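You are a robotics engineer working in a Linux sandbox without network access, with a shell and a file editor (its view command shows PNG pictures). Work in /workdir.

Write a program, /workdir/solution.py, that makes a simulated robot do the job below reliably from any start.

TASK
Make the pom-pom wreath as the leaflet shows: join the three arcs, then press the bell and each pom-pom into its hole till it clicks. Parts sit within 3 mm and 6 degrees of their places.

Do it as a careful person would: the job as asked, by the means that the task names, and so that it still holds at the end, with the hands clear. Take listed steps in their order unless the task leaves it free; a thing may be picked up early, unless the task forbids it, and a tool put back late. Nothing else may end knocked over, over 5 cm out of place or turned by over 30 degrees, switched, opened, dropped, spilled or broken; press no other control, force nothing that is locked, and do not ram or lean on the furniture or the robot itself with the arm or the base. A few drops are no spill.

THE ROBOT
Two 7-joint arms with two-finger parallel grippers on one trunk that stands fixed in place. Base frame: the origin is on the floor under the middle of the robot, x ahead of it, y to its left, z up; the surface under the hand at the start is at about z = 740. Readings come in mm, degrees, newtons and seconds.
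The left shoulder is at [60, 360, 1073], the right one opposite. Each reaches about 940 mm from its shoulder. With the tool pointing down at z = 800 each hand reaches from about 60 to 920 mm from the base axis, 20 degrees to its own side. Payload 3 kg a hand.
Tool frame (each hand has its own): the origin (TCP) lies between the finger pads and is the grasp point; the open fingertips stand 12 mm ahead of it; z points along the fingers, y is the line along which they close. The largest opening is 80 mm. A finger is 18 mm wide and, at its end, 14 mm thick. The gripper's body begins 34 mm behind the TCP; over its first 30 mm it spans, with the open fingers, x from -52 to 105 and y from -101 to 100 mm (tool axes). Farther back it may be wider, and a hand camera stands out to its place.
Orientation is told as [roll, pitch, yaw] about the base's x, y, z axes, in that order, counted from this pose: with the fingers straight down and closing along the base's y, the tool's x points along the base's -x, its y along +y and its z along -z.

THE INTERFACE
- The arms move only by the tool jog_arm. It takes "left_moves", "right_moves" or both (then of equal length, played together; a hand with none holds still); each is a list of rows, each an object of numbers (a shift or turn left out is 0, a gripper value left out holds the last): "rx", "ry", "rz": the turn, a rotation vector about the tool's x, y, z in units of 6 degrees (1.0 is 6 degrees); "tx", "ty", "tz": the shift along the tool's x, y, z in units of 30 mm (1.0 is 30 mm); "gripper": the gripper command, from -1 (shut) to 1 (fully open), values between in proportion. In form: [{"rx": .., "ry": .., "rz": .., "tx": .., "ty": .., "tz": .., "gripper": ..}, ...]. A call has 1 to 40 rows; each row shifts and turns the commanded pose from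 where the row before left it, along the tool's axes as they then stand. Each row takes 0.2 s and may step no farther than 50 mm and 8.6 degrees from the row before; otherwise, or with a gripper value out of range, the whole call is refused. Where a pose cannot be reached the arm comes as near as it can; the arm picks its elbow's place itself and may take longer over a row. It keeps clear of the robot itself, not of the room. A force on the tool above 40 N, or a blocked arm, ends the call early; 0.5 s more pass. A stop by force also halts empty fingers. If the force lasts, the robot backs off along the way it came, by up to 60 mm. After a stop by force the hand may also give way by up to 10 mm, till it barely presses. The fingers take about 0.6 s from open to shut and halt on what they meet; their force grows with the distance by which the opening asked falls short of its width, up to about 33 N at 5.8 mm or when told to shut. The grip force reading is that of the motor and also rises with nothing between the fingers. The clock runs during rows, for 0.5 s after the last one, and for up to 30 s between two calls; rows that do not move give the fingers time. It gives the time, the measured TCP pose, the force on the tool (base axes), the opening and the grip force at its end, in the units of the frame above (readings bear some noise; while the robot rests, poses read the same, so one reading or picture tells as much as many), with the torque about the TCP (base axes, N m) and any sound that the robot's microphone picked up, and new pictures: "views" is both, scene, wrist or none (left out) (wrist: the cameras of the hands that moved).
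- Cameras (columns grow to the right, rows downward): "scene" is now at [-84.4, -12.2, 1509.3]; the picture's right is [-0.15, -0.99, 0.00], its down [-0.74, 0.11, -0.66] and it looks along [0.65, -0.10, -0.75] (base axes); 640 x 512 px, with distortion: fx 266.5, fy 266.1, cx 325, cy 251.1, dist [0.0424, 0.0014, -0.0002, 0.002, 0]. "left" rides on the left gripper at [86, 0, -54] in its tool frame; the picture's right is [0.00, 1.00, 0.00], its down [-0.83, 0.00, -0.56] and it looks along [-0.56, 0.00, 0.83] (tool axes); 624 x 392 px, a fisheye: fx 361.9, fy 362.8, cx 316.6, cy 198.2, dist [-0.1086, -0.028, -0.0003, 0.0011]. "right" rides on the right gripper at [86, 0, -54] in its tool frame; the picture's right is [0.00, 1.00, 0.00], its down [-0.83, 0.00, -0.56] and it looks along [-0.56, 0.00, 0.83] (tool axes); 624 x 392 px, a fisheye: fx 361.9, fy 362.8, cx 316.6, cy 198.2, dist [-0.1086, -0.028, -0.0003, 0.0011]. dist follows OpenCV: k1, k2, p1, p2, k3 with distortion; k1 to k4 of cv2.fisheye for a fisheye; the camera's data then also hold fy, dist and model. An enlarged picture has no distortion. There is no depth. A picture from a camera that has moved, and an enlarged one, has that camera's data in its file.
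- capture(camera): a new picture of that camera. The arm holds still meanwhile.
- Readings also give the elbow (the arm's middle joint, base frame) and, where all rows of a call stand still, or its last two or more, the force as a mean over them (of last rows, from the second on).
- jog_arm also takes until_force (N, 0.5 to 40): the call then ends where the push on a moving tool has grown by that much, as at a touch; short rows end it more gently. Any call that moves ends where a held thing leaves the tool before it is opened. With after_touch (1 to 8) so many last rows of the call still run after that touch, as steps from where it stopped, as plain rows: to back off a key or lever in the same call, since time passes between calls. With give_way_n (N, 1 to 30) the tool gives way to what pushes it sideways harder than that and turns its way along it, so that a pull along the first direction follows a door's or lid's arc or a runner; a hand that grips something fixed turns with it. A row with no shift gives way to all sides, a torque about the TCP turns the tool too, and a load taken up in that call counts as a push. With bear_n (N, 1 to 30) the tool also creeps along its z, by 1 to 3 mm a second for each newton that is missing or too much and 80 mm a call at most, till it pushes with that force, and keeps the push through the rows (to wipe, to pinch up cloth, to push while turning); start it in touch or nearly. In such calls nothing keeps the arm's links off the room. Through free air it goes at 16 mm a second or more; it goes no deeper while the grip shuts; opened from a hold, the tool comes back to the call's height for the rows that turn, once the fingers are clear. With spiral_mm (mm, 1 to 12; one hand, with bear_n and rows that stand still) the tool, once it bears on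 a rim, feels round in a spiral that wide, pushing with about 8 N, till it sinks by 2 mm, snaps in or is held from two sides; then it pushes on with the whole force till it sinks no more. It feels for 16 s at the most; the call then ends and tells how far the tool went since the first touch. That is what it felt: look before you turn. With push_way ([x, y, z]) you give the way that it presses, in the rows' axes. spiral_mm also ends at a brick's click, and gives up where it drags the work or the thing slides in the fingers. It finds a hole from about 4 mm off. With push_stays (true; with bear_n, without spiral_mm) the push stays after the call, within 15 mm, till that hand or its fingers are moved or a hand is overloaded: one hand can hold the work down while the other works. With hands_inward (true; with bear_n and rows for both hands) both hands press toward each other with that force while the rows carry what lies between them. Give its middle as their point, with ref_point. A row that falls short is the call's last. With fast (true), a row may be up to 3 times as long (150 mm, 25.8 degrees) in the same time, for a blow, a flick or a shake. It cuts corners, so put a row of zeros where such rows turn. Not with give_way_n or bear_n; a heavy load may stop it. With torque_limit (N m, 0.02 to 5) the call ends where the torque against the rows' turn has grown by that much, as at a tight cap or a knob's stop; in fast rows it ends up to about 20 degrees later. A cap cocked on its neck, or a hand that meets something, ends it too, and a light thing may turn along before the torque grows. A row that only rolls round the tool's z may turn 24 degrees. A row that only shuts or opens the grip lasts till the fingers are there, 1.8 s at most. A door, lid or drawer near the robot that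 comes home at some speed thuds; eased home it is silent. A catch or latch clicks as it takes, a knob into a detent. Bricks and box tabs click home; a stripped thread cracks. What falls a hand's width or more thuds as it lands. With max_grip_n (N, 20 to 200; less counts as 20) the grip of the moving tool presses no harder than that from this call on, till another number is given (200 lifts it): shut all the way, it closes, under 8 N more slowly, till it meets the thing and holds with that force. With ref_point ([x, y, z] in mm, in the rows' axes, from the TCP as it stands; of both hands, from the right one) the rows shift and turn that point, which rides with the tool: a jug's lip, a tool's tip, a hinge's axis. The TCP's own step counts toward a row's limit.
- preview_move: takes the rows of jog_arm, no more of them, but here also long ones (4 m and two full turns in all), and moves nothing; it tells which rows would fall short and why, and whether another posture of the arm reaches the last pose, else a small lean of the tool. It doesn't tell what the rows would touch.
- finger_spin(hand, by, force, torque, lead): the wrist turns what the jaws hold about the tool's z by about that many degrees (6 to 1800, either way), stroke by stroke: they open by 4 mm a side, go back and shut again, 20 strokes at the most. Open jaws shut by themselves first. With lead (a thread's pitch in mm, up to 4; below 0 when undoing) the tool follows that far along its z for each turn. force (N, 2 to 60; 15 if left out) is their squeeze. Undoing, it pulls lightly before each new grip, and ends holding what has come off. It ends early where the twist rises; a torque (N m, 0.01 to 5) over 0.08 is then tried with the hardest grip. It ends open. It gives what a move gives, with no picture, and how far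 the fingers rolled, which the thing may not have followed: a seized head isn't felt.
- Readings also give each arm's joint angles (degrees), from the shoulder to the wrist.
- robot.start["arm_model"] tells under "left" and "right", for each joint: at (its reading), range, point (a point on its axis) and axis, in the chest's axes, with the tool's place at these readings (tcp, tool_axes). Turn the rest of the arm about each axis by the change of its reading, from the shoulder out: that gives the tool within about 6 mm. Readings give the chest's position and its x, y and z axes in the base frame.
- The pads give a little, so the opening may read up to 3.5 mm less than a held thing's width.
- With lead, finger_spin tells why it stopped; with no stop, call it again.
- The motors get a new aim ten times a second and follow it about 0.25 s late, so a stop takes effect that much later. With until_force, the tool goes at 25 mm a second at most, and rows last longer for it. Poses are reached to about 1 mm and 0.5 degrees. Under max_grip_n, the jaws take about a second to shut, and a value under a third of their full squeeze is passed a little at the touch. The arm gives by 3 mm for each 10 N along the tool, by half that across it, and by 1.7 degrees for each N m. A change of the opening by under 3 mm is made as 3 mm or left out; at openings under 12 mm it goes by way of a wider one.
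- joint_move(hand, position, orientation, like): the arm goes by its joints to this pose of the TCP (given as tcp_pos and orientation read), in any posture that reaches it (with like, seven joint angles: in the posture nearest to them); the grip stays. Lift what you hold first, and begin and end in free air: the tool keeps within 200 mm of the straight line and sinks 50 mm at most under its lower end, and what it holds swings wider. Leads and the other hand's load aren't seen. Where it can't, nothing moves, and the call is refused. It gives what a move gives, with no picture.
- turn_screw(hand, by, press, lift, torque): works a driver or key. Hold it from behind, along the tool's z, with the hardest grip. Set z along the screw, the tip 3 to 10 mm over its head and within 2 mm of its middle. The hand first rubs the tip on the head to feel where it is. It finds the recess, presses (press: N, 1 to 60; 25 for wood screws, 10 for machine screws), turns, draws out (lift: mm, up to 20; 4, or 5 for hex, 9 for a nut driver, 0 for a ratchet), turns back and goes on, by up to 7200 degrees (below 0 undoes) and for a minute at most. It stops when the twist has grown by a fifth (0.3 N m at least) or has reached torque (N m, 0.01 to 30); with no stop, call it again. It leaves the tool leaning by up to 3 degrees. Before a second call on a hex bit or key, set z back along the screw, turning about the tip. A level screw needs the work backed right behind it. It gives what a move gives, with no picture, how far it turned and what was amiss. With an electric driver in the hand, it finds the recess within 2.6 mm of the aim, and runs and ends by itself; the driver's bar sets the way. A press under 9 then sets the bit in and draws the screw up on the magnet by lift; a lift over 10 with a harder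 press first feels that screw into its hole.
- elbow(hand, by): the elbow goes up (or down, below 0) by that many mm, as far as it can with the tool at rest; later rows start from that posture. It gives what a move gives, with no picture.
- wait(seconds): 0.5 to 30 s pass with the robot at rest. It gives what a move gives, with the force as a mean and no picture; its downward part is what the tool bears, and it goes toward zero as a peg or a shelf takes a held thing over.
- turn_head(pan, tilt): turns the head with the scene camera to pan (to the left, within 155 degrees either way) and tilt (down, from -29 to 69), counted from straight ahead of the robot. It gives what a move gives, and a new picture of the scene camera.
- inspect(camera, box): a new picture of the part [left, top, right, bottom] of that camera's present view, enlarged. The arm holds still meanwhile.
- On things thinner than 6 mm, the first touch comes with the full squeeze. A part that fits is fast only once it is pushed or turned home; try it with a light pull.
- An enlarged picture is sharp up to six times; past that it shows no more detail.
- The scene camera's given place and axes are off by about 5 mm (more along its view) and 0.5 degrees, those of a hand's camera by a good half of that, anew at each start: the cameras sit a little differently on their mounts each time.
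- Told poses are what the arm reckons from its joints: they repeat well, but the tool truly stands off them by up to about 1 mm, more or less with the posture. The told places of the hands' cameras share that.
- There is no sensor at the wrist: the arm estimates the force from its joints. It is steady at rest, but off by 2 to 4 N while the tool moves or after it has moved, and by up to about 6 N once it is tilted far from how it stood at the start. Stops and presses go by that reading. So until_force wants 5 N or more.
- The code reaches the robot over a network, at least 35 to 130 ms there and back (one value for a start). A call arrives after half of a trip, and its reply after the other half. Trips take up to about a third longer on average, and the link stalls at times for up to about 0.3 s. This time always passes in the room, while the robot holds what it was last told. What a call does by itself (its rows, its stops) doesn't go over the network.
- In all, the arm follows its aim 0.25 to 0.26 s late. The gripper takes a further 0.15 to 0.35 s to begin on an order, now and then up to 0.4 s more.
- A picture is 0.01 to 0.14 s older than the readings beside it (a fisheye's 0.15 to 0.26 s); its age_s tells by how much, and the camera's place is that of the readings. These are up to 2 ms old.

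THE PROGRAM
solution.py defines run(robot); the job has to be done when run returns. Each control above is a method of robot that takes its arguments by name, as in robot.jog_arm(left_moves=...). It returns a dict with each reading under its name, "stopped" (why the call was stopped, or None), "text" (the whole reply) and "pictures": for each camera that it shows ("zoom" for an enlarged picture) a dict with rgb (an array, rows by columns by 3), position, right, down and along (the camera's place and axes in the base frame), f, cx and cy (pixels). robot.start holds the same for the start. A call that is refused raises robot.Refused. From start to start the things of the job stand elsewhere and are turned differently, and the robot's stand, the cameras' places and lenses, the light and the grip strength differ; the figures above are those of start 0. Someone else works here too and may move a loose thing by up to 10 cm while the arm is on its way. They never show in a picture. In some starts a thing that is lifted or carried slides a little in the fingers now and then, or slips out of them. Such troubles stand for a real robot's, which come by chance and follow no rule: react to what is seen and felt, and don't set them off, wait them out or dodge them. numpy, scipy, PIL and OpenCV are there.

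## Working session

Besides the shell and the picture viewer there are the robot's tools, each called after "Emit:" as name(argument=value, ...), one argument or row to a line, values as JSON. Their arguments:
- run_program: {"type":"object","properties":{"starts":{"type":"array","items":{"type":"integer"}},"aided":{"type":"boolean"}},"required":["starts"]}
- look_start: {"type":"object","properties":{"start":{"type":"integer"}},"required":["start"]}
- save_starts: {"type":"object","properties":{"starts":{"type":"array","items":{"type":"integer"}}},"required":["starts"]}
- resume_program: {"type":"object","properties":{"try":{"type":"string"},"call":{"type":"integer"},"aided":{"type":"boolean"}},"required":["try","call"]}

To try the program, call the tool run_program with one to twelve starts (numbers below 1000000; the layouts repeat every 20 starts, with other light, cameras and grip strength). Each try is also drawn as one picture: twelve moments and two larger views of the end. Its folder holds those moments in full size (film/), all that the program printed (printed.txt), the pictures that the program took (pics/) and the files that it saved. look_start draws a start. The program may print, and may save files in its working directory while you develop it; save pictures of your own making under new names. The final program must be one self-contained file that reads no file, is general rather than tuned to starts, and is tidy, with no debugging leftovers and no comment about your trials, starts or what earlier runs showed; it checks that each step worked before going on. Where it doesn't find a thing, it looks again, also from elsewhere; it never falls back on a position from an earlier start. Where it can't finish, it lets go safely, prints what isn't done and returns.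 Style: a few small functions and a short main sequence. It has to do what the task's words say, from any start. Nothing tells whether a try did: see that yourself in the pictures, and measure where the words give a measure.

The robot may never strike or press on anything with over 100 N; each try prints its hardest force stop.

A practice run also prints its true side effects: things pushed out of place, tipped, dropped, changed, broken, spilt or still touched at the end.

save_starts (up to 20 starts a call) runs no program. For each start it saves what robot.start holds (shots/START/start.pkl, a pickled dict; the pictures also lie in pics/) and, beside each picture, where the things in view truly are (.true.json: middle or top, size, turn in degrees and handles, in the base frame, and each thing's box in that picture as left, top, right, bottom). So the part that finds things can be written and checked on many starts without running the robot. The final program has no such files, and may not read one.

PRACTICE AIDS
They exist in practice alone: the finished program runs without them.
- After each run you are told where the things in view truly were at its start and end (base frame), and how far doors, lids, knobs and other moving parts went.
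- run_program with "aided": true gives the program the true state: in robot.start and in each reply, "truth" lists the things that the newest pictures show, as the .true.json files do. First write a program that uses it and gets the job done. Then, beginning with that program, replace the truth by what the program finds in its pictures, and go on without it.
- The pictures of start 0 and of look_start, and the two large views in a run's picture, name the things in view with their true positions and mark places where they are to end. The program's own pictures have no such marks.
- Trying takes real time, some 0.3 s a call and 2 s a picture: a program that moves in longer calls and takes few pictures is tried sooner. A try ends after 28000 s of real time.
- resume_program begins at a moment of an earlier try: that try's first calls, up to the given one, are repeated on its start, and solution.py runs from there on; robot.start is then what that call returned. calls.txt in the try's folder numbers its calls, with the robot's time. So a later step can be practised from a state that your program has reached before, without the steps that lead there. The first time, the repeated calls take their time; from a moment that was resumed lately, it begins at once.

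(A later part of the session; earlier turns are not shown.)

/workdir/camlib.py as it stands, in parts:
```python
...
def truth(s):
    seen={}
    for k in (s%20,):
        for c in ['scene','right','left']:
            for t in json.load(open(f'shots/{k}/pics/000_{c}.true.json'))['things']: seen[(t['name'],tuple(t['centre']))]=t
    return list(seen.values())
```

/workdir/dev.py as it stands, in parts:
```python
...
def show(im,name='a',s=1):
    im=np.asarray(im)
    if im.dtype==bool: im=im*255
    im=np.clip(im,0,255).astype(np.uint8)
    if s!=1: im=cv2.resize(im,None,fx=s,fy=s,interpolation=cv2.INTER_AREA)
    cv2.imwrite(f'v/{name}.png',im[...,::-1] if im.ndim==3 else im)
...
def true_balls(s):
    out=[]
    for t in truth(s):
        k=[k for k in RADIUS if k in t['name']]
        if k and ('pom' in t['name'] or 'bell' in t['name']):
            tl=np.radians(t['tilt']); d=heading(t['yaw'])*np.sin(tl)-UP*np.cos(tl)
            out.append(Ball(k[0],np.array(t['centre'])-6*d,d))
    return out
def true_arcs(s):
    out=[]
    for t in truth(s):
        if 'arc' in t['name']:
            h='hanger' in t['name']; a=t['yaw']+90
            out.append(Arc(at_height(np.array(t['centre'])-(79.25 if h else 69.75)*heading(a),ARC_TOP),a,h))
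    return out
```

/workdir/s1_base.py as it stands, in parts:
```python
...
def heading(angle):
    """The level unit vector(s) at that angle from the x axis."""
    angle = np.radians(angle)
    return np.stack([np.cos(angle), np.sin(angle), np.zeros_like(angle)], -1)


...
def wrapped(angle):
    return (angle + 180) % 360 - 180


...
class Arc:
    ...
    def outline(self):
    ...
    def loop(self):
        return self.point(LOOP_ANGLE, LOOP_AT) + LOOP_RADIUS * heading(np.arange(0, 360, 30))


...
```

View /workdir/v/a.png

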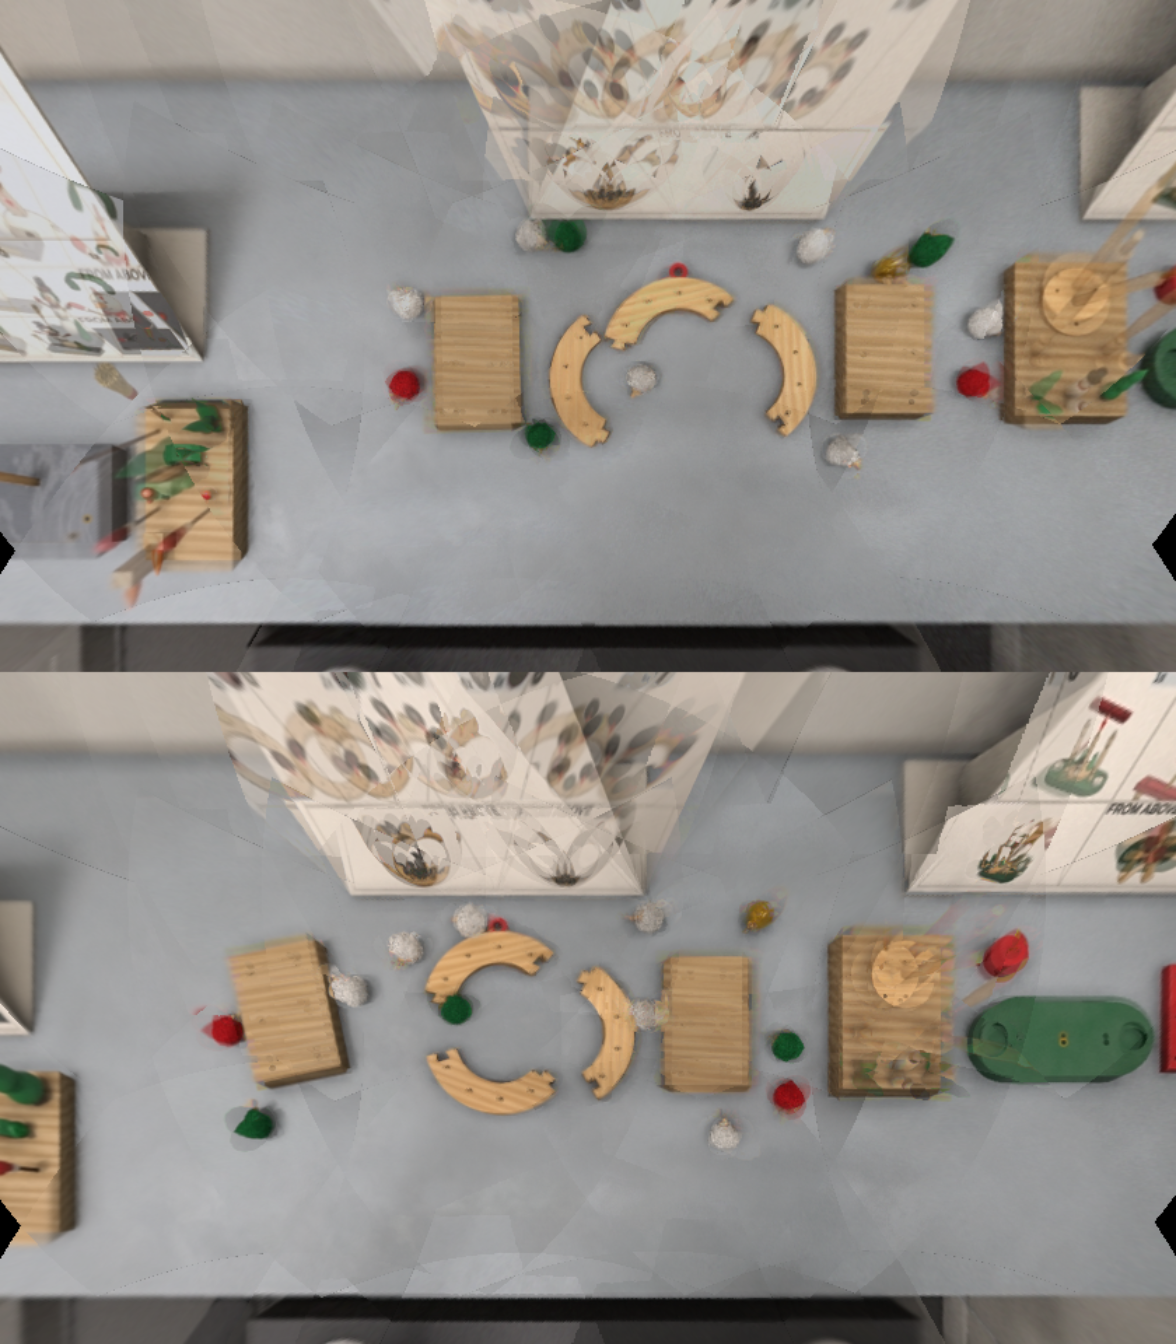

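```bash
cd /workdir && ls && cat s1_base.py && cat s2_survey.py
```

```text
camlib.py
dev.py
exp.py
lib0.py
lib1.py
mont.py
pics
runs
s1_base.py
s2_survey.py
shots
solution.py
start0
t1.py
t2.py
t3.py
t4.py
t5.py
truth.py
v
"""Make the pom-pom wreath: join the three arcs, then press in the bell and the pom-poms.

The hand cameras survey the table and are calibrated on the drilled holes. A bell or pom-pom
lies on its side, so one hand pinches its peg and the other takes the ball along the peg's
axis and presses it home. Lengths are in mm and angles in degrees, in the base frame.
"""
from dataclasses import dataclass, field
from itertools import product

import cv2
import numpy as np
from scipy import ndimage
from scipy.cluster.hierarchy import fclusterdata
from scipy.optimize import least_squares, minimize
from scipy.spatial.transform import Rotation

# The kit. An arc's own frame has its origin in the ring's middle and its x axis through the
# arc's middle; the tab is at +60 degrees and the socket at -60.
TABLE, ARC_TOP, BLOCK_TOP = 740.0, 752.0, 762.0
INNER, HOLE_CIRCLE, OUTER = 66.0, 88.0, 110.0
ARC_HOLES = (45, 15, -15, -45)
LOOP_ANGLE, LOOP_AT, LOOP_RADIUS = -15, 119.0, 11.0
BLOCK_SIZE = (185.0, 120.0)
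RADIUS = {"bell": 17.5, "red": 20.0, "green": 20.0, "white": 20.0}
COLLAR, PEG = 2.0, 12.0  # how far their ends stand out from the ball
# The leaflet's steps 4 to 7; the holes are counted round the ring from the one at the loop.
LEAFLET = (("bell", (0,)), ("red", (4, 8)), ("green", (2, 6, 10)), ("white", (1, 3, 5, 7, 9, 11)))

HANDS = ("left", "right")
SIDE = {"left": 1, "right": -1}
OTHER = {"left": "right", "right": "left"}
X, Y, UP = np.eye(3)


class Setback(Exception):
    """A step did not work; it may be tried again."""


# ---------------------------------------------------------------- geometry

def unit(vector):
    return vector / np.linalg.norm(vector, axis=-1, keepdims=True)


def heading(angle):
    """The level unit vector(s) at that angle from the x axis."""
    angle = np.radians(angle)
    return np.stack([np.cos(angle), np.sin(angle), np.zeros_like(angle)], -1)


def bearing(vector):
    return np.degrees(np.arctan2(vector[..., 1], vector[..., 0]))


def wrapped(angle):
    return (angle + 180) % 360 - 180


def level_distance(a, b):
    return np.linalg.norm((a - b)[..., :2], axis=-1)


def at_height(point, z):
    return np.array([point[0], point[1], z], float)


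def turn(vector):
    """The rotation matrix of a rotation vector in degrees."""
    return Rotation.from_rotvec(vector, degrees=True).as_matrix()


def tool_axes(yaw, pitch=0.0, roll=0.0):
    """Axes (columns) of a tool that points down; a positive pitch raises its camera."""
    return turn(UP * yaw) @ np.diag([-1.0, 1.0, -1.0]) @ turn(Y * pitch) @ turn(X * roll)


@dataclass
class Pose:
    at: np.ndarray
    axes: np.ndarray

    def shifted(self, shift):
        return Pose(self.at + shift, self.axes)

    def backed(self, distance):
        return self.shifted(-distance * self.axes[:, 2])

    def to_base(self, points):
        return self.at + points @ self.axes.T

    def to_tool(self, points):
        return (points - self.at) @ self.axes


@dataclass(eq=False)
class Ball:
    """The bell or a pom-pom; peg is the way its peg points, once that has been seen."""
    kind: str
    at: np.ndarray
    peg: np.ndarray = None
    peg_is_sure: bool = False
    failures: int = 0

    @property
    def radius(self):
        return RADIUS[self.kind]


@dataclass(eq=False)
class Arc:
    """One arc, or several that are joined on at the first one's tab."""
    centre: np.ndarray
    angle: float
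    has_loop: bool
    count: int = 1

    def point(self, angle, radius=HOLE_CIRCLE):
        return self.centre + np.asarray(radius)[..., None] * heading(self.angle + np.asarray(angle))

    def holes(self):
        return self.point([a + 120 * i for i in range(self.count) for a in ARC_HOLES])

    def outline(self):
        end = 120 * self.count - 60
        sweep = np.linspace(-60, end, 24 * self.count)
        parts = [self.point(sweep, OUTER), self.point(sweep[::-1], INNER)]
        if self.count < 3:
            parts.insert(1, self.point([end, end + 7, end + 8, end], [95, 99, 79, 81]))
            parts.append(self.point([-60, -52, -53, -60], [81, 79, 99, 95]))
        return np.vstack(parts)

    def loop(self):
        return self.point(LOOP_ANGLE, LOOP_AT) + LOOP_RADIUS * heading(np.arange(0, 360, 30))


# ---------------------------------------------------------------- pictures

@dataclass
class Camera:
    """What is learnt of a hand camera: how it sits off its told place, and the table's colour."""
    shift: np.ndarray = field(default_factory=lambda: np.zeros(3))
    twist: np.ndarray = field(default_factory=lambda: np.zeros(3))
    grey: np.ndarray = field(default_factory=lambda: np.ones(3))


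class View:
    """A hand camera's picture, with the fingers that stand in it masked out."""

    def __init__(self, picture, camera, fingers=()):
        self.picture, self.camera = picture, camera
        self.told_axes = unit(np.array([picture[k] for k in ("right", "down", "along")], float))
        self.clear = np.ones(picture["rgb"].shape[:2], np.uint8)
        for corners in fingers:
            cv2.fillConvexPoly(self.clear, cv2.convexHull(self.project(corners).astype(np.int32)), 0)

    @property
    def at(self):
        return self.picture["position"] + self.camera.shift @ self.told_axes

    @property
    def axes(self):
        return turn(self.camera.twist).T @ self.told_axes

    def project(self, points):
        p = self.picture
        x, y, z = np.moveaxis((points - self.at) @ self.axes.T, -1, 0)
        off = np.hypot(x, y) + 1e-9
        angle = np.minimum(np.arctan2(off, z), 1.3)
        if p.get("model") == "fisheye":
            scale = angle * np.polyval([*p["dist"][::-1], 1], angle ** 2) / off
        else:
            scale = np.tan(angle) / off
        return np.stack([p["f"] * x * scale + p["cx"], p.get("fy", p["f"]) * y * scale + p["cy"]], -1)

    def sample(self, points):
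        """The white-balanced colours at a grid of points, and which of the points are in view."""
        pixels = self.project(points).astype(np.float32)
        rgb = cv2.remap(self.picture["rgb"], pixels, None, cv2.INTER_LINEAR).astype(np.float32)
        seen = cv2.remap(self.clear, pixels, None, cv2.INTER_NEAREST) > 0
        seen &= unit(points - self.at) @ self.axes[2] > np.cos(np.radians(54))
        return (rgb + 3) / self.camera.grey.astype(np.float32), seen


def grid(middle, half, step, across=X, along=Y):
    ticks = np.arange(-half, half + step / 2, step)
    return middle + ticks[:, None, None] * across + ticks[None, :, None] * along


def disc(radius):
    ticks = np.arange(-int(radius), int(radius) + 1)
    return (np.hypot(ticks[:, None], ticks) <= radius).astype(np.uint8)


def ramp(values, low, high):
    return np.clip((values - low) / (high - low), 0, 1)


def tints(rgb):
    """How much redder than blue, and than green, each colour is."""
    logs = np.log(rgb)
    return logs[..., 0] - logs[..., 2], logs[..., 0] - logs[..., 1]


def is_wood(rgb):
    warm, red = tints(rgb)
    return (warm > 0.27) & (red > 0.0) & (red < 0.75)


def dark_spots(rgb, seen, step):
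    """Grid places (fractional indices) of the drilled holes in a picture of the wood's plane."""
    bright = cv2.GaussianBlur(rgb[..., 0], (0, 0), 0.3 / step)
    dark = 1 - bright / cv2.morphologyEx(bright, cv2.MORPH_CLOSE, disc(5.5 / step))
    wood = is_wood(rgb) & seen
    _, _, stats, middles = cv2.connectedComponentsWithStats(((dark > 0.25) & seen).astype(np.uint8))
    rim = heading(np.arange(0, 360, 20))[:, :2] * 5.5 / step
    reach = int(5 / step)
    ticks = np.arange(-reach, reach + 1)
    spots = []
    for (_, _, *sides, area), middle in zip(stats, middles[:, ::-1]):
        if not (14 <= area * step ** 2 <= 55 and 4 <= min(sides) * step and max(sides) * step <= 9.5):
            continue
        if ndimage.map_coordinates(wood, (middle + rim).T, order=0).mean() < 0.9:
            continue
        i, j = np.rint(middle).astype(int)
        weight = ramp(dark[i - reach:i + reach + 1, j - reach:j + reach + 1], 0.15, 0.35)
        if weight.shape == (len(ticks), len(ticks)):
            weight = weight * disc(reach)
            spots.append([i + weight.sum(1) @ ticks / weight.sum(), j + weight.sum(0) @ ticks / weight.sum()])
    return np.reshape(spots, (-1, 2))


def find_holes(view, plane):
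    """The holes that a view shows, as points of a plane grid."""
    across, along = plane[1, 0] - plane[0, 0], plane[0, 1] - plane[0, 0]
    spots = dark_spots(*view.sample(plane), np.linalg.norm(across))
    return plane[0, 0] + spots @ np.array([across, along])


# ---------------------------------------------------------------- the survey of the table

MAP_CORNER, MAP_SHAPE, CELL = np.array([140.0, -840.0, 0.0]), (480, 840), 2.0


def table_plane(z, step=CELL):
    rows, columns = (np.arange(n * CELL / step) * step for n in MAP_SHAPE)
    return MAP_CORNER + UP * z + rows[:, None, None] * X + columns[None, :, None] * Y


def to_cells(points):
    return (points - MAP_CORNER)[..., :2] / CELL


def paint(canvas, outline, value=1):
    corners = np.rint(to_cells(outline)[:, ::-1] * 16).astype(np.int32)
    return cv2.fillPoly(canvas, [corners], value, shift=4)


def learn_greys(views):
    """The table fills most of the survey: its colour is each camera's white balance."""
    plane = table_plane(TABLE, 8.0)
    for camera in {id(view.camera): view.camera for view in views}.values():
        samples = [view.sample(plane) for view in views if view.camera is camera]
        colours = np.vstack([rgb[seen] for rgb, seen in samples])
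        grey = np.exp(np.median(np.log(colours / colours[:, 1:2]), axis=0))
        camera.grey = camera.grey * grey


def calibrate(views):
    """Find how the hand cameras sit on their mounts, from holes that show in several views."""
    cameras = list({id(view.camera): view.camera for view in views}.values())
    found = [find_holes(view, table_plane((ARC_TOP + BLOCK_TOP) / 2, 1.0)) for view in views]
    points = np.vstack(found)
    if len(points) < 30:
        raise Setback("too few holes show to calibrate the cameras")
    in_view = np.repeat(np.arange(len(views)), [len(holes) for holes in found])
    groups = fclusterdata(points[:, :2], 14, "distance")
    shared = np.bincount(groups)[groups] > 1
    points, in_view = points[shared], in_view[shared]
    hole = np.unique(groups[shared], return_inverse=True)[1]
    of_camera = np.array([view.camera is cameras[1] for view in views], int)[in_view]
    told_axes = np.array([view.told_axes for view in views])[in_view]
    told_at = np.array([view.picture["position"] for view in views])[in_view]
    rays = np.array([views[v].axes @ (p - views[v].at) for v, p in zip(in_view, points)])

    def misfit(values, height_slack):
        shifts, twists, sways, holes = np.split(values.reshape(-1, 3), [2, 4, 4 + len(views)])
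        ways = Rotation.from_rotvec(twists[of_camera], degrees=True).apply(rays)
        ways = np.einsum("nji,nj->ni", told_axes, ways)
        gaps = holes[hole] - told_at - sways[in_view] - np.einsum("nji,nj->ni", told_axes, shifts[of_camera])
        misses = gaps[:, :2] - ways[:, :2] * gaps[:, 2:] / ways[:, 2:]
        heights = np.minimum(abs(holes[:, 2] - ARC_TOP), abs(holes[:, 2] - BLOCK_TOP))
        return np.concatenate([misses.ravel() / 0.2, shifts.ravel() / 4, twists.ravel() / 0.3,
                               sways.ravel() / 0.5, heights / height_slack])

    means = [points[hole == i].mean(0) for i in range(hole.max() + 1)]
    values = np.concatenate([np.zeros(3 * (4 + len(views))), np.ravel(means)])
    for height_slack in (30, 0.5):
        values = least_squares(misfit, values, loss="soft_l1", args=(height_slack,), max_nfev=40).x
    for i, camera in enumerate(cameras):
        camera.shift, camera.twist = values.reshape(-1, 3)[[i, 2 + i]]
```

```bash
cd /workdir && cat dev.py t5.py lib1.py exp.py camlib.py truth.py mont.py
```

```text
# offline helpers
import glob, json, time, pickle, sys
import camlib
from camlib import truth
exec(open('s1_base.py').read())
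def show(im,name='a',s=1):
    im=np.asarray(im)
    if im.dtype==bool: im=im*255
    im=np.clip(im,0,255).astype(np.uint8)
    if s!=1: im=cv2.resize(im,None,fx=s,fy=s,interpolation=cv2.INTER_AREA)
    cv2.imwrite(f'v/{name}.png',im[...,::-1] if im.ndim==3 else im)
MOUNT=np.array([[0,1,0],[-0.8275,0,-0.5615],[-0.5615,0,0.8275]])
def toolpose(p):
    A=np.array([p['right'],p['down'],p['along']]); R=A.T@MOUNT
    return Pose(p['position']-R@np.array([86,0,-54.]),R)
def finger_corners(pose,width):
    out=[]
    for s in (1,-1):
        for (y0,y1),(z0,z1) in (((0,15),(-6,13)),((0,28),(-36,-2))):
            out.append(pose.to_base(np.array([[x,s*(width/2+y),z] for x in (-13,13) for y in (y0-3,y1+3) for z in (z0,z1+3)])))
    return out
def load_survey(run,n=12):
    cams={h:Camera() for h in HANDS}
    return [View(p,cams[p['cam']],finger_corners(toolpose(p),2)) for p in camlib.survey(run)[:n]],cams
def true_balls(s):
    out=[]
    for t in truth(s):
        k=[k for k in RADIUS if k in t['name']]
        if k and ('pom' in t['name'] or 'bell' in t['name']):
            tl=np.radians(t['tilt']); d=heading(t['yaw'])*np.sin(tl)-UP*np.cos(tl)
            out.append(Ball(k[0],np.array(t['centre'])-6*d,d))
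    return out
def true_arcs(s):
    out=[]
    for t in truth(s):
        if 'arc' in t['name']:
            h='hanger' in t['name']; a=t['yaw']+90
            out.append(Arc(at_height(np.array(t['centre'])-(79.25 if h else 69.75)*heading(a),ARC_TOP),a,h))
    return out
from dev import *
exec(open('s2_survey.py').read())
for s in range(20,30):
    V,cams=load_survey(f'010_start{s}'); t=time.time()
    learn_greys(V); calibrate(V)
    print(s,round(time.time()-t,1),[(c.shift.round(1),c.twist.round(2),c.grey.round(2)) for c in cams.values()])
    pickle.dump({h:(c.shift,c.twist,c.grey) for h,c in cams.items()},open(f'v/cal{s}.pkl','wb'))
    if s in (25,27):
        P=table_plane(748); S=[v.sample(P) for v in V]
        st=np.array([np.where(m[...,None],r*150/np.median(r[m][:,1]),np.nan) for r,m in S]); med=np.nan_to_num(np.nanmedian(st,0))
        show(med[::-1,::-1],f'm{s}')
cv2.imwrite('v/a.png',cv2.resize(np.vstack([cv2.imread('v/m25.png'),cv2.imread('v/m27.png')]),None,fx=1.4,fy=1.4))
import numpy as np, pickle, time
from scipy.spatial.transform import Rotation as Rot
R0=np.diag([-1.,1,-1])
def rot(axis,deg): return Rot.from_euler(axis,deg,degrees=True).as_matrix()
def down(yaw=0,pitch=0): return rot('z',yaw)@R0@rot('y',pitch)
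class Bot:
    def __init__(s,robot):
        s.r=robot; s.last=robot.start; s.aim={h:s.pose(h) for h in ('left','right')}
    def pose(s,h):
        return np.array(s.last[h+'_tcp_pos'],float),Rot.from_euler('xyz',s.last[h+'_orientation'],degrees=True).as_matrix()@R0
    def go(s,goals,step=48,turn=8.4,grip=None,rest=1,**kw):
        n=1
        for h,(p,R) in goals.items():
            p0,Ra=s.aim[h]
            n=max(n,np.ceil(np.linalg.norm(p-p0)/step),np.ceil(np.degrees(Rot.from_matrix(Ra.T@R).magnitude())/turn))
        n=int(n)
        for h,(p,R) in goals.items():
            p0,Ra=s.aim[h]; rv=Rot.from_matrix(Ra.T@R).as_rotvec(); out=[]
            for i in range(n):
                Ri=Ra@Rot.from_rotvec(rv*i/n).as_matrix()
                row=dict(zip(('tx','ty','tz','rx','ry','rz'),map(float,[*(Ri.T@(p-p0)/n/30),*(np.degrees(rv)/n/6)])))
                if grip is not None: row['gripper']=grip/40-1
                out.append(row)
            kw[h+'_moves']=out+[{}]*rest; s.aim[h]=(np.array(p,float),R)
        s.last=r=s.r.jog_arm(**kw)
        if r['stopped']:
            for h in goals: s.aim[h]=s.pose(h)
        return r
    def show(s,h,tag=''):
        r=s.last
        extra=[l for l in r['text'].split('\n') if not l.startswith(('left_','right_','chest','head','time_s')) and 'joints allow' not in l]
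        print(tag,'t',r['time_s'],h,r[h+'_tcp_pos'],r[h+'_orientation'],'F',r[h+'_ft_force'],'w',r[h+'_grip_width'],r['stopped'] or '',extra or '')
def run(robot):
    b=Bot(robot); A=np.array
    RL=rot('x',-90)@down(0,34)
    b.go({'left':(A([520,330,1080.]),RL),'right':(A([480,-170,1010.]),down(0))},grip=50,rest=3)
    for yaw in (0,90):
        b.go({'right':(A([480,-170,1010.]),down(yaw))},grip=50,rest=3); b.show('right')
        robot.inspect(camera='left',box=[225,110,405,290])
    b.go({'right':(A([480,-170,1010.]),down(90))},grip=50,rest=3)
    robot.turn_head(pan=0,tilt=35)
import numpy as np, cv2, json, glob
def load(f):
    c=json.load(open(f[:-4]+'.json')); c={k:(np.array(v,float) if isinstance(v,list) else v) for k,v in c.items()}
    c['rgb']=cv2.imread(f)[:,:,::-1].copy(); return c
def pic(run,i):
    return load(sorted(glob.glob(f'runs/{run:03d}_*/pics/{i:03d}_*.png'))[0])
def axes(c): return np.array([c['right'],c['down'],c['along']])
def project(c,P):
    P=np.asarray(P,float); q=(P-c['position'])@axes(c).T
    x,y,z=q[...,0],q[...,1],q[...,2]; m=c.get('model'); k=c.get('dist')
    if m=='fisheye':
        r=np.hypot(x,y)+1e-9; t=np.arctan2(r,z); td=t*(1+k[0]*t**2+k[1]*t**4+k[2]*t**6+k[3]*t**8); a,b=x/r*td,y/r*td
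    else:
        a,b=x/z,y/z
        if m=='radial':
            r2=a*a+b*b; s=1+k[0]*r2+k[1]*r2**2+k[4]*r2**3
            a,b=a*s+2*k[2]*a*b+k[3]*(r2+2*a*a),b*s+k[2]*(r2+2*b*b)+2*k[3]*a*b
    return np.stack([c['f']*a+c['cx'],c.get('fy',c['f'])*b+c['cy']],-1)
def rays(c,uv):
    uv=np.asarray(uv,float); sh=uv.shape[:-1]; K=np.array([[c['f'],0,c['cx']],[0,c.get('fy',c['f']),c['cy']],[0,0,1]]); u=uv.reshape(-1,1,2)
    m=c.get('model')
    n=cv2.fisheye.undistortPoints(u,K,np.array(c['dist'])) if m=='fisheye' else cv2.undistortPoints(u,K,np.array(c['dist']) if m else None)
    d=np.c_[n.reshape(-1,2),np.ones(len(n))]@axes(c); d/=np.linalg.norm(d,axis=1,keepdims=True)
    return d.reshape(*sh,3)
def onplane(c,uv,z):
    d=rays(c,uv); return c['position']+d*((z-c['position'][2])/d[...,2])[...,None]
def ortho(c,ctr,z,half,res):
    n=int(2*half/res); g=(np.arange(n)-(n-1)/2)*res
    X,Y=np.meshgrid(ctr[0]+g,ctr[1]-g); uv=project(c,np.stack([X,Y,X*0+z],-1)).astype(np.float32)
    return cv2.remap(c['rgb'],uv[...,0],uv[...,1],cv2.INTER_LINEAR)
def survey(run):
    d=glob.glob(f'runs/{run}*')[0]
    return [dict(load(f),cam=f.split('_')[-1][:-4]) for f in sorted(glob.glob(d+'/pics/*.png')) if ('_left' in f or '_right' in f) and '/000_' not in f]
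def truth(s):
    seen={}
    for k in (s%20,):
        for c in ['scene','right','left']:
            for t in json.load(open(f'shots/{k}/pics/000_{c}.true.json'))['things']: seen[(t['name'],tuple(t['centre']))]=t
    return list(seen.values())
import json,sys
for s in map(int,sys.argv[1:]):
    seen={}
    for c in ['scene','right','left']:
        for t in json.load(open(f'shots/{s}/pics/000_{c}.true.json'))['things']:
            seen[(t['name'],tuple(t['centre']))]=t
    print('start',s)
    for k in sorted(seen):
        t=seen[k]; print('  ',t['name'],t['centre'],t['size'],t['yaw'],t['tilt'],t['foot_top_z'],{a:b for a,b in t.items() if a not in('name','centre','size','yaw','tilt','foot_top_z','box')} or '')
import cv2,numpy as np,sys,glob
# mont.py RUN ncols scale ids...
run=sorted(glob.glob(f'runs/{sys.argv[1]}*'))[0]; nc=int(sys.argv[2]); sc=float(sys.argv[3])
ims=[]
for i in sys.argv[4:]:
    f=sorted(glob.glob(f'{run}/pics/{int(i):03d}_*.png'))[0] if i.isdigit() else f'{run}/{i}'
    im=cv2.imread(f); im=cv2.resize(im,None,fx=sc,fy=sc,interpolation=cv2.INTER_AREA)
    cv2.putText(im,f.split('/')[-1][:-4],(3,14),0,0.45,(255,0,255),1); ims.append(im)
h=max(i.shape[0] for i in ims); w=max(i.shape[1] for i in ims)
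ims=[cv2.copyMakeBorder(i,0,h-i.shape[0],0,w-i.shape[1],0) for i in ims]
while len(ims)%nc: ims.append(ims[0]*0)
cv2.imwrite('v/a.png',np.vstack([np.hstack(ims[i:i+nc]) for i in range(0,len(ims),nc)]))
```

```bash
cd /workdir && python3 truth.py 0 && python3 - <<'E'
from dev import *
for s in range(20):
    A=true_arcs(s); B=true_balls(s)
    print(s,[(a.centre[:2].round().tolist(),round(wrapped(a.angle)),'H' if a.has_loop else '') for a in A],len(B))
E
```

```text
start 0
   big green pom-pom [634.0, -80.0, 760.0] [40.0, 40.0, 52.0] -160.0 90 [740.0, 780.0] 
   big green pom-pom [665.0, -14.0, 760.0] [40.0, 40.0, 52.0] -37.0 90 [740.0, 780.0] 
   big green pom-pom [809.0, -313.0, 760.0] [40.0, 40.0, 52.0] -179.0 90 [740.0, 780.0] 
   big red pom-pom [682.0, -241.0, 757.0] [40.0, 40.0, 52.0] 106.0 64 [723.0, 790.0] 
   big red pom-pom [815.0, 50.0, 757.0] [40.0, 40.0, 52.0] -101.0 64 [720.0, 794.0] 
   big white pom-pom [539.0, 131.0, 760.0] [40.0, 40.0, 52.0] -111.0 90 [740.0, 780.0] 
   big white pom-pom [566.0, -433.0, 760.0] [40.0, 40.0, 52.0] -121.0 90 [736.0, 784.0] 
   big white pom-pom [743.0, 109.0, 760.0] [40.0, 40.0, 52.0] 103.0 90 [740.0, 780.0] 
   big white pom-pom [767.0, -227.0, 760.0] [40.0, 40.0, 52.0] -42.0 90 [740.0, 780.0] 
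   big white pom-pom [798.0, -401.0, 760.0] [40.0, 40.0, 52.0] -160.0 90 [740.0, 780.0] 
   big white pom-pom [887.0, 324.0, 757.0] [40.0, 40.0, 52.0] 143.0 63 [724.0, 790.0] 
   hanger arc [728.0, -17.0, 746.0] [190.0, 100.0, 12.0] -73.0 0 [740.0, 752.0] 
   pom-pom block [656.0, -329.0, 751.0] [120.0, 185.0, 22.0] -91.0 0 [740.0, 762.0] 
   wreath arc [468.0, -3.0, 746.0] [190.0, 81.0, 12.0] 3.0 0 [740.0, 752.0] 
   wreath arc [648.0, -185.0, 746.0] [190.0, 81.0, 12.0] -179.0 0 [740.0, 752.0] 
   wreath bell [669.0, -192.0, 770.0] [35.0, 35.0, 47.0] 21.0 90 [752.0, 787.0] 
0 [([652.0, -40.0], 17, 'H'), ([472.0, -73.0], 93, ''), ([647.0, -115.0], -89, '')] 12
1 [([599.0, -130.0], 15, 'H'), ([556.0, -36.0], 111, ''), ([606.0, -213.0], -95, '')] 12
2 [([672.0, -88.0], 91, 'H'), ([594.0, 82.0], 86, ''), ([582.0, -56.0], -88, '')] 12
3 [([611.0, -67.0], 40, 'H'), ([390.0, -96.0], 71, ''), ([582.0, -156.0], -88, '')] 12
4 [([591.0, -134.0], 35, 'H'), ([536.0, -73.0], 112, ''), ([673.0, -211.0], -94, '')] 12
5 [([590.0, -133.0], 16, 'H'), ([557.0, -58.0], 93, ''), ([562.0, -216.0], -83, '')] 12
6 [([615.0, -1.0], -74, 'H'), ([622.0, 6.0], 90, ''), ([582.0, -156.0], -88, '')] 12
7 [([616.0, 126.0], 16, 'H'), ([578.0, 123.0], 164, ''), ([582.0, 43.0], -89, '')] 12
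8 [([601.0, 110.0], 16, 'H'), ([364.0, 225.0], -55, ''), ([580.0, -106.0], 95, '')] 12
9 [([628.0, -112.0], 88, 'H'), ([499.0, 46.0], 97, ''), ([543.0, -110.0], -86, '')] 12
10 [([708.0, -14.0], 8, 'H'), ([599.0, 18.0], 83, ''), ([682.0, -107.0], -88, '')] 12
11 [([685.0, 8.0], -93, 'H'), ([703.0, 1.0], 92, ''), ([692.0, -157.0], -91, '')] 12
12 [([699.0, 19.0], 15, 'H'), ([595.0, 53.0], 83, ''), ([682.0, -56.0], -88, '')] 12
13 [([862.0, -2.0], -178, 'H'), ([606.0, 12.0], -169, ''), ([647.0, -160.0], -77, '')] 12
14 [([699.0, -31.0], 15, 'H'), ([674.0, 55.0], 90, ''), ([682.0, -106.0], -88, '')] 12
15 [([610.0, -116.0], 12, 'H'), ([540.0, -55.0], 112, ''), ([584.0, -220.0], -83, '')] 12
16 [([657.0, -79.0], 13, 'H'), ([628.0, -2.0], 90, ''), ([632.0, -156.0], -88, '')] 12
17 [([660.0, -22.0], 14, 'H'), ([393.0, -76.0], 11, ''), ([632.0, -106.0], -88, '')] 12
18 [([610.0, 22.0], 12, 'H'), ([568.0, 96.0], 92, ''), ([582.0, -56.0], -88, '')] 12
19 [([633.0, -121.0], 14, 'H'), ([469.0, -9.0], 18, ''), ([632.0, -206.0], -88, '')] 12
```

View /workdir/start0/pics/000_scene.png

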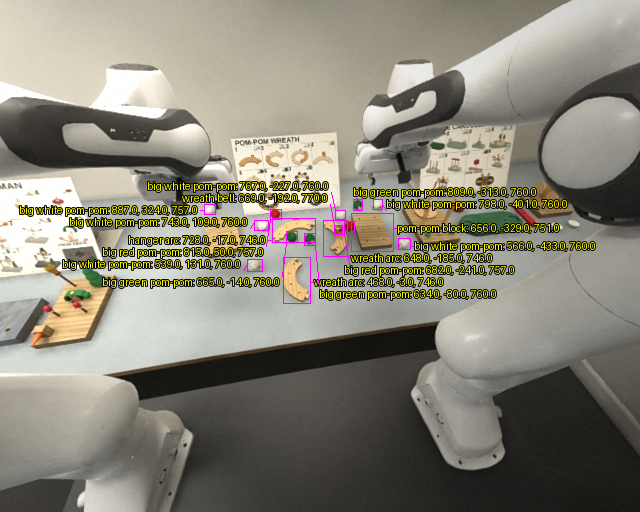

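```bash
cd /workdir && cat >> dev.py <<'E'
def true_blocks(s):
    return [(np.array(t['centre']),t['yaw']) for t in truth(s) if 'block' in t['name']]
COL={'bell':(220,180,0),'red':(220,0,0),'green':(0,130,0),'white':(255,255,255)}
def px(p,k=0.5): return np.rint(np.stack([(600-p[...,1])*k,(1000-p[...,0])*k],-1)).astype(np.int32)
def plot(s,k=0.5):
    im=np.full((int(800*k),int(1200*k),3),150,np.uint8)
    for c,yaw in true_blocks(s):
        cv2.fillPoly(im,[px(c+np.array([60*a*heading(yaw)+92.5*b*heading(yaw+90) for a,b in((1,1),(1,-1),(-1,-1),(-1,1))]),k)],(160,120,60))
    for a in true_arcs(s):
        cv2.fillPoly(im,[px(a.outline(),k)],(230,190,130))
        if a.has_loop: cv2.fillPoly(im,[px(a.loop(),k)],(220,0,0))
    for b in true_balls(s):
        cv2.circle(im,tuple(px(b.at,k).tolist()),int(b.radius*k),COL[b.kind],-1); cv2.line(im,tuple(px(b.at,k).tolist()),tuple(px(b.at+32*b.peg,k).tolist()),(0,0,0),2)
    cv2.putText(im,str(s),(5,20),0,.7,(0,0,0),2)
    return im
E
python3 - <<'E'
from dev import *
ims=[plot(s,0.33) for s in range(20)]
show(np.vstack([np.hstack(ims[i:i+4]) for i in range(0,20,4)]))
E
```

```text
(no output)
```

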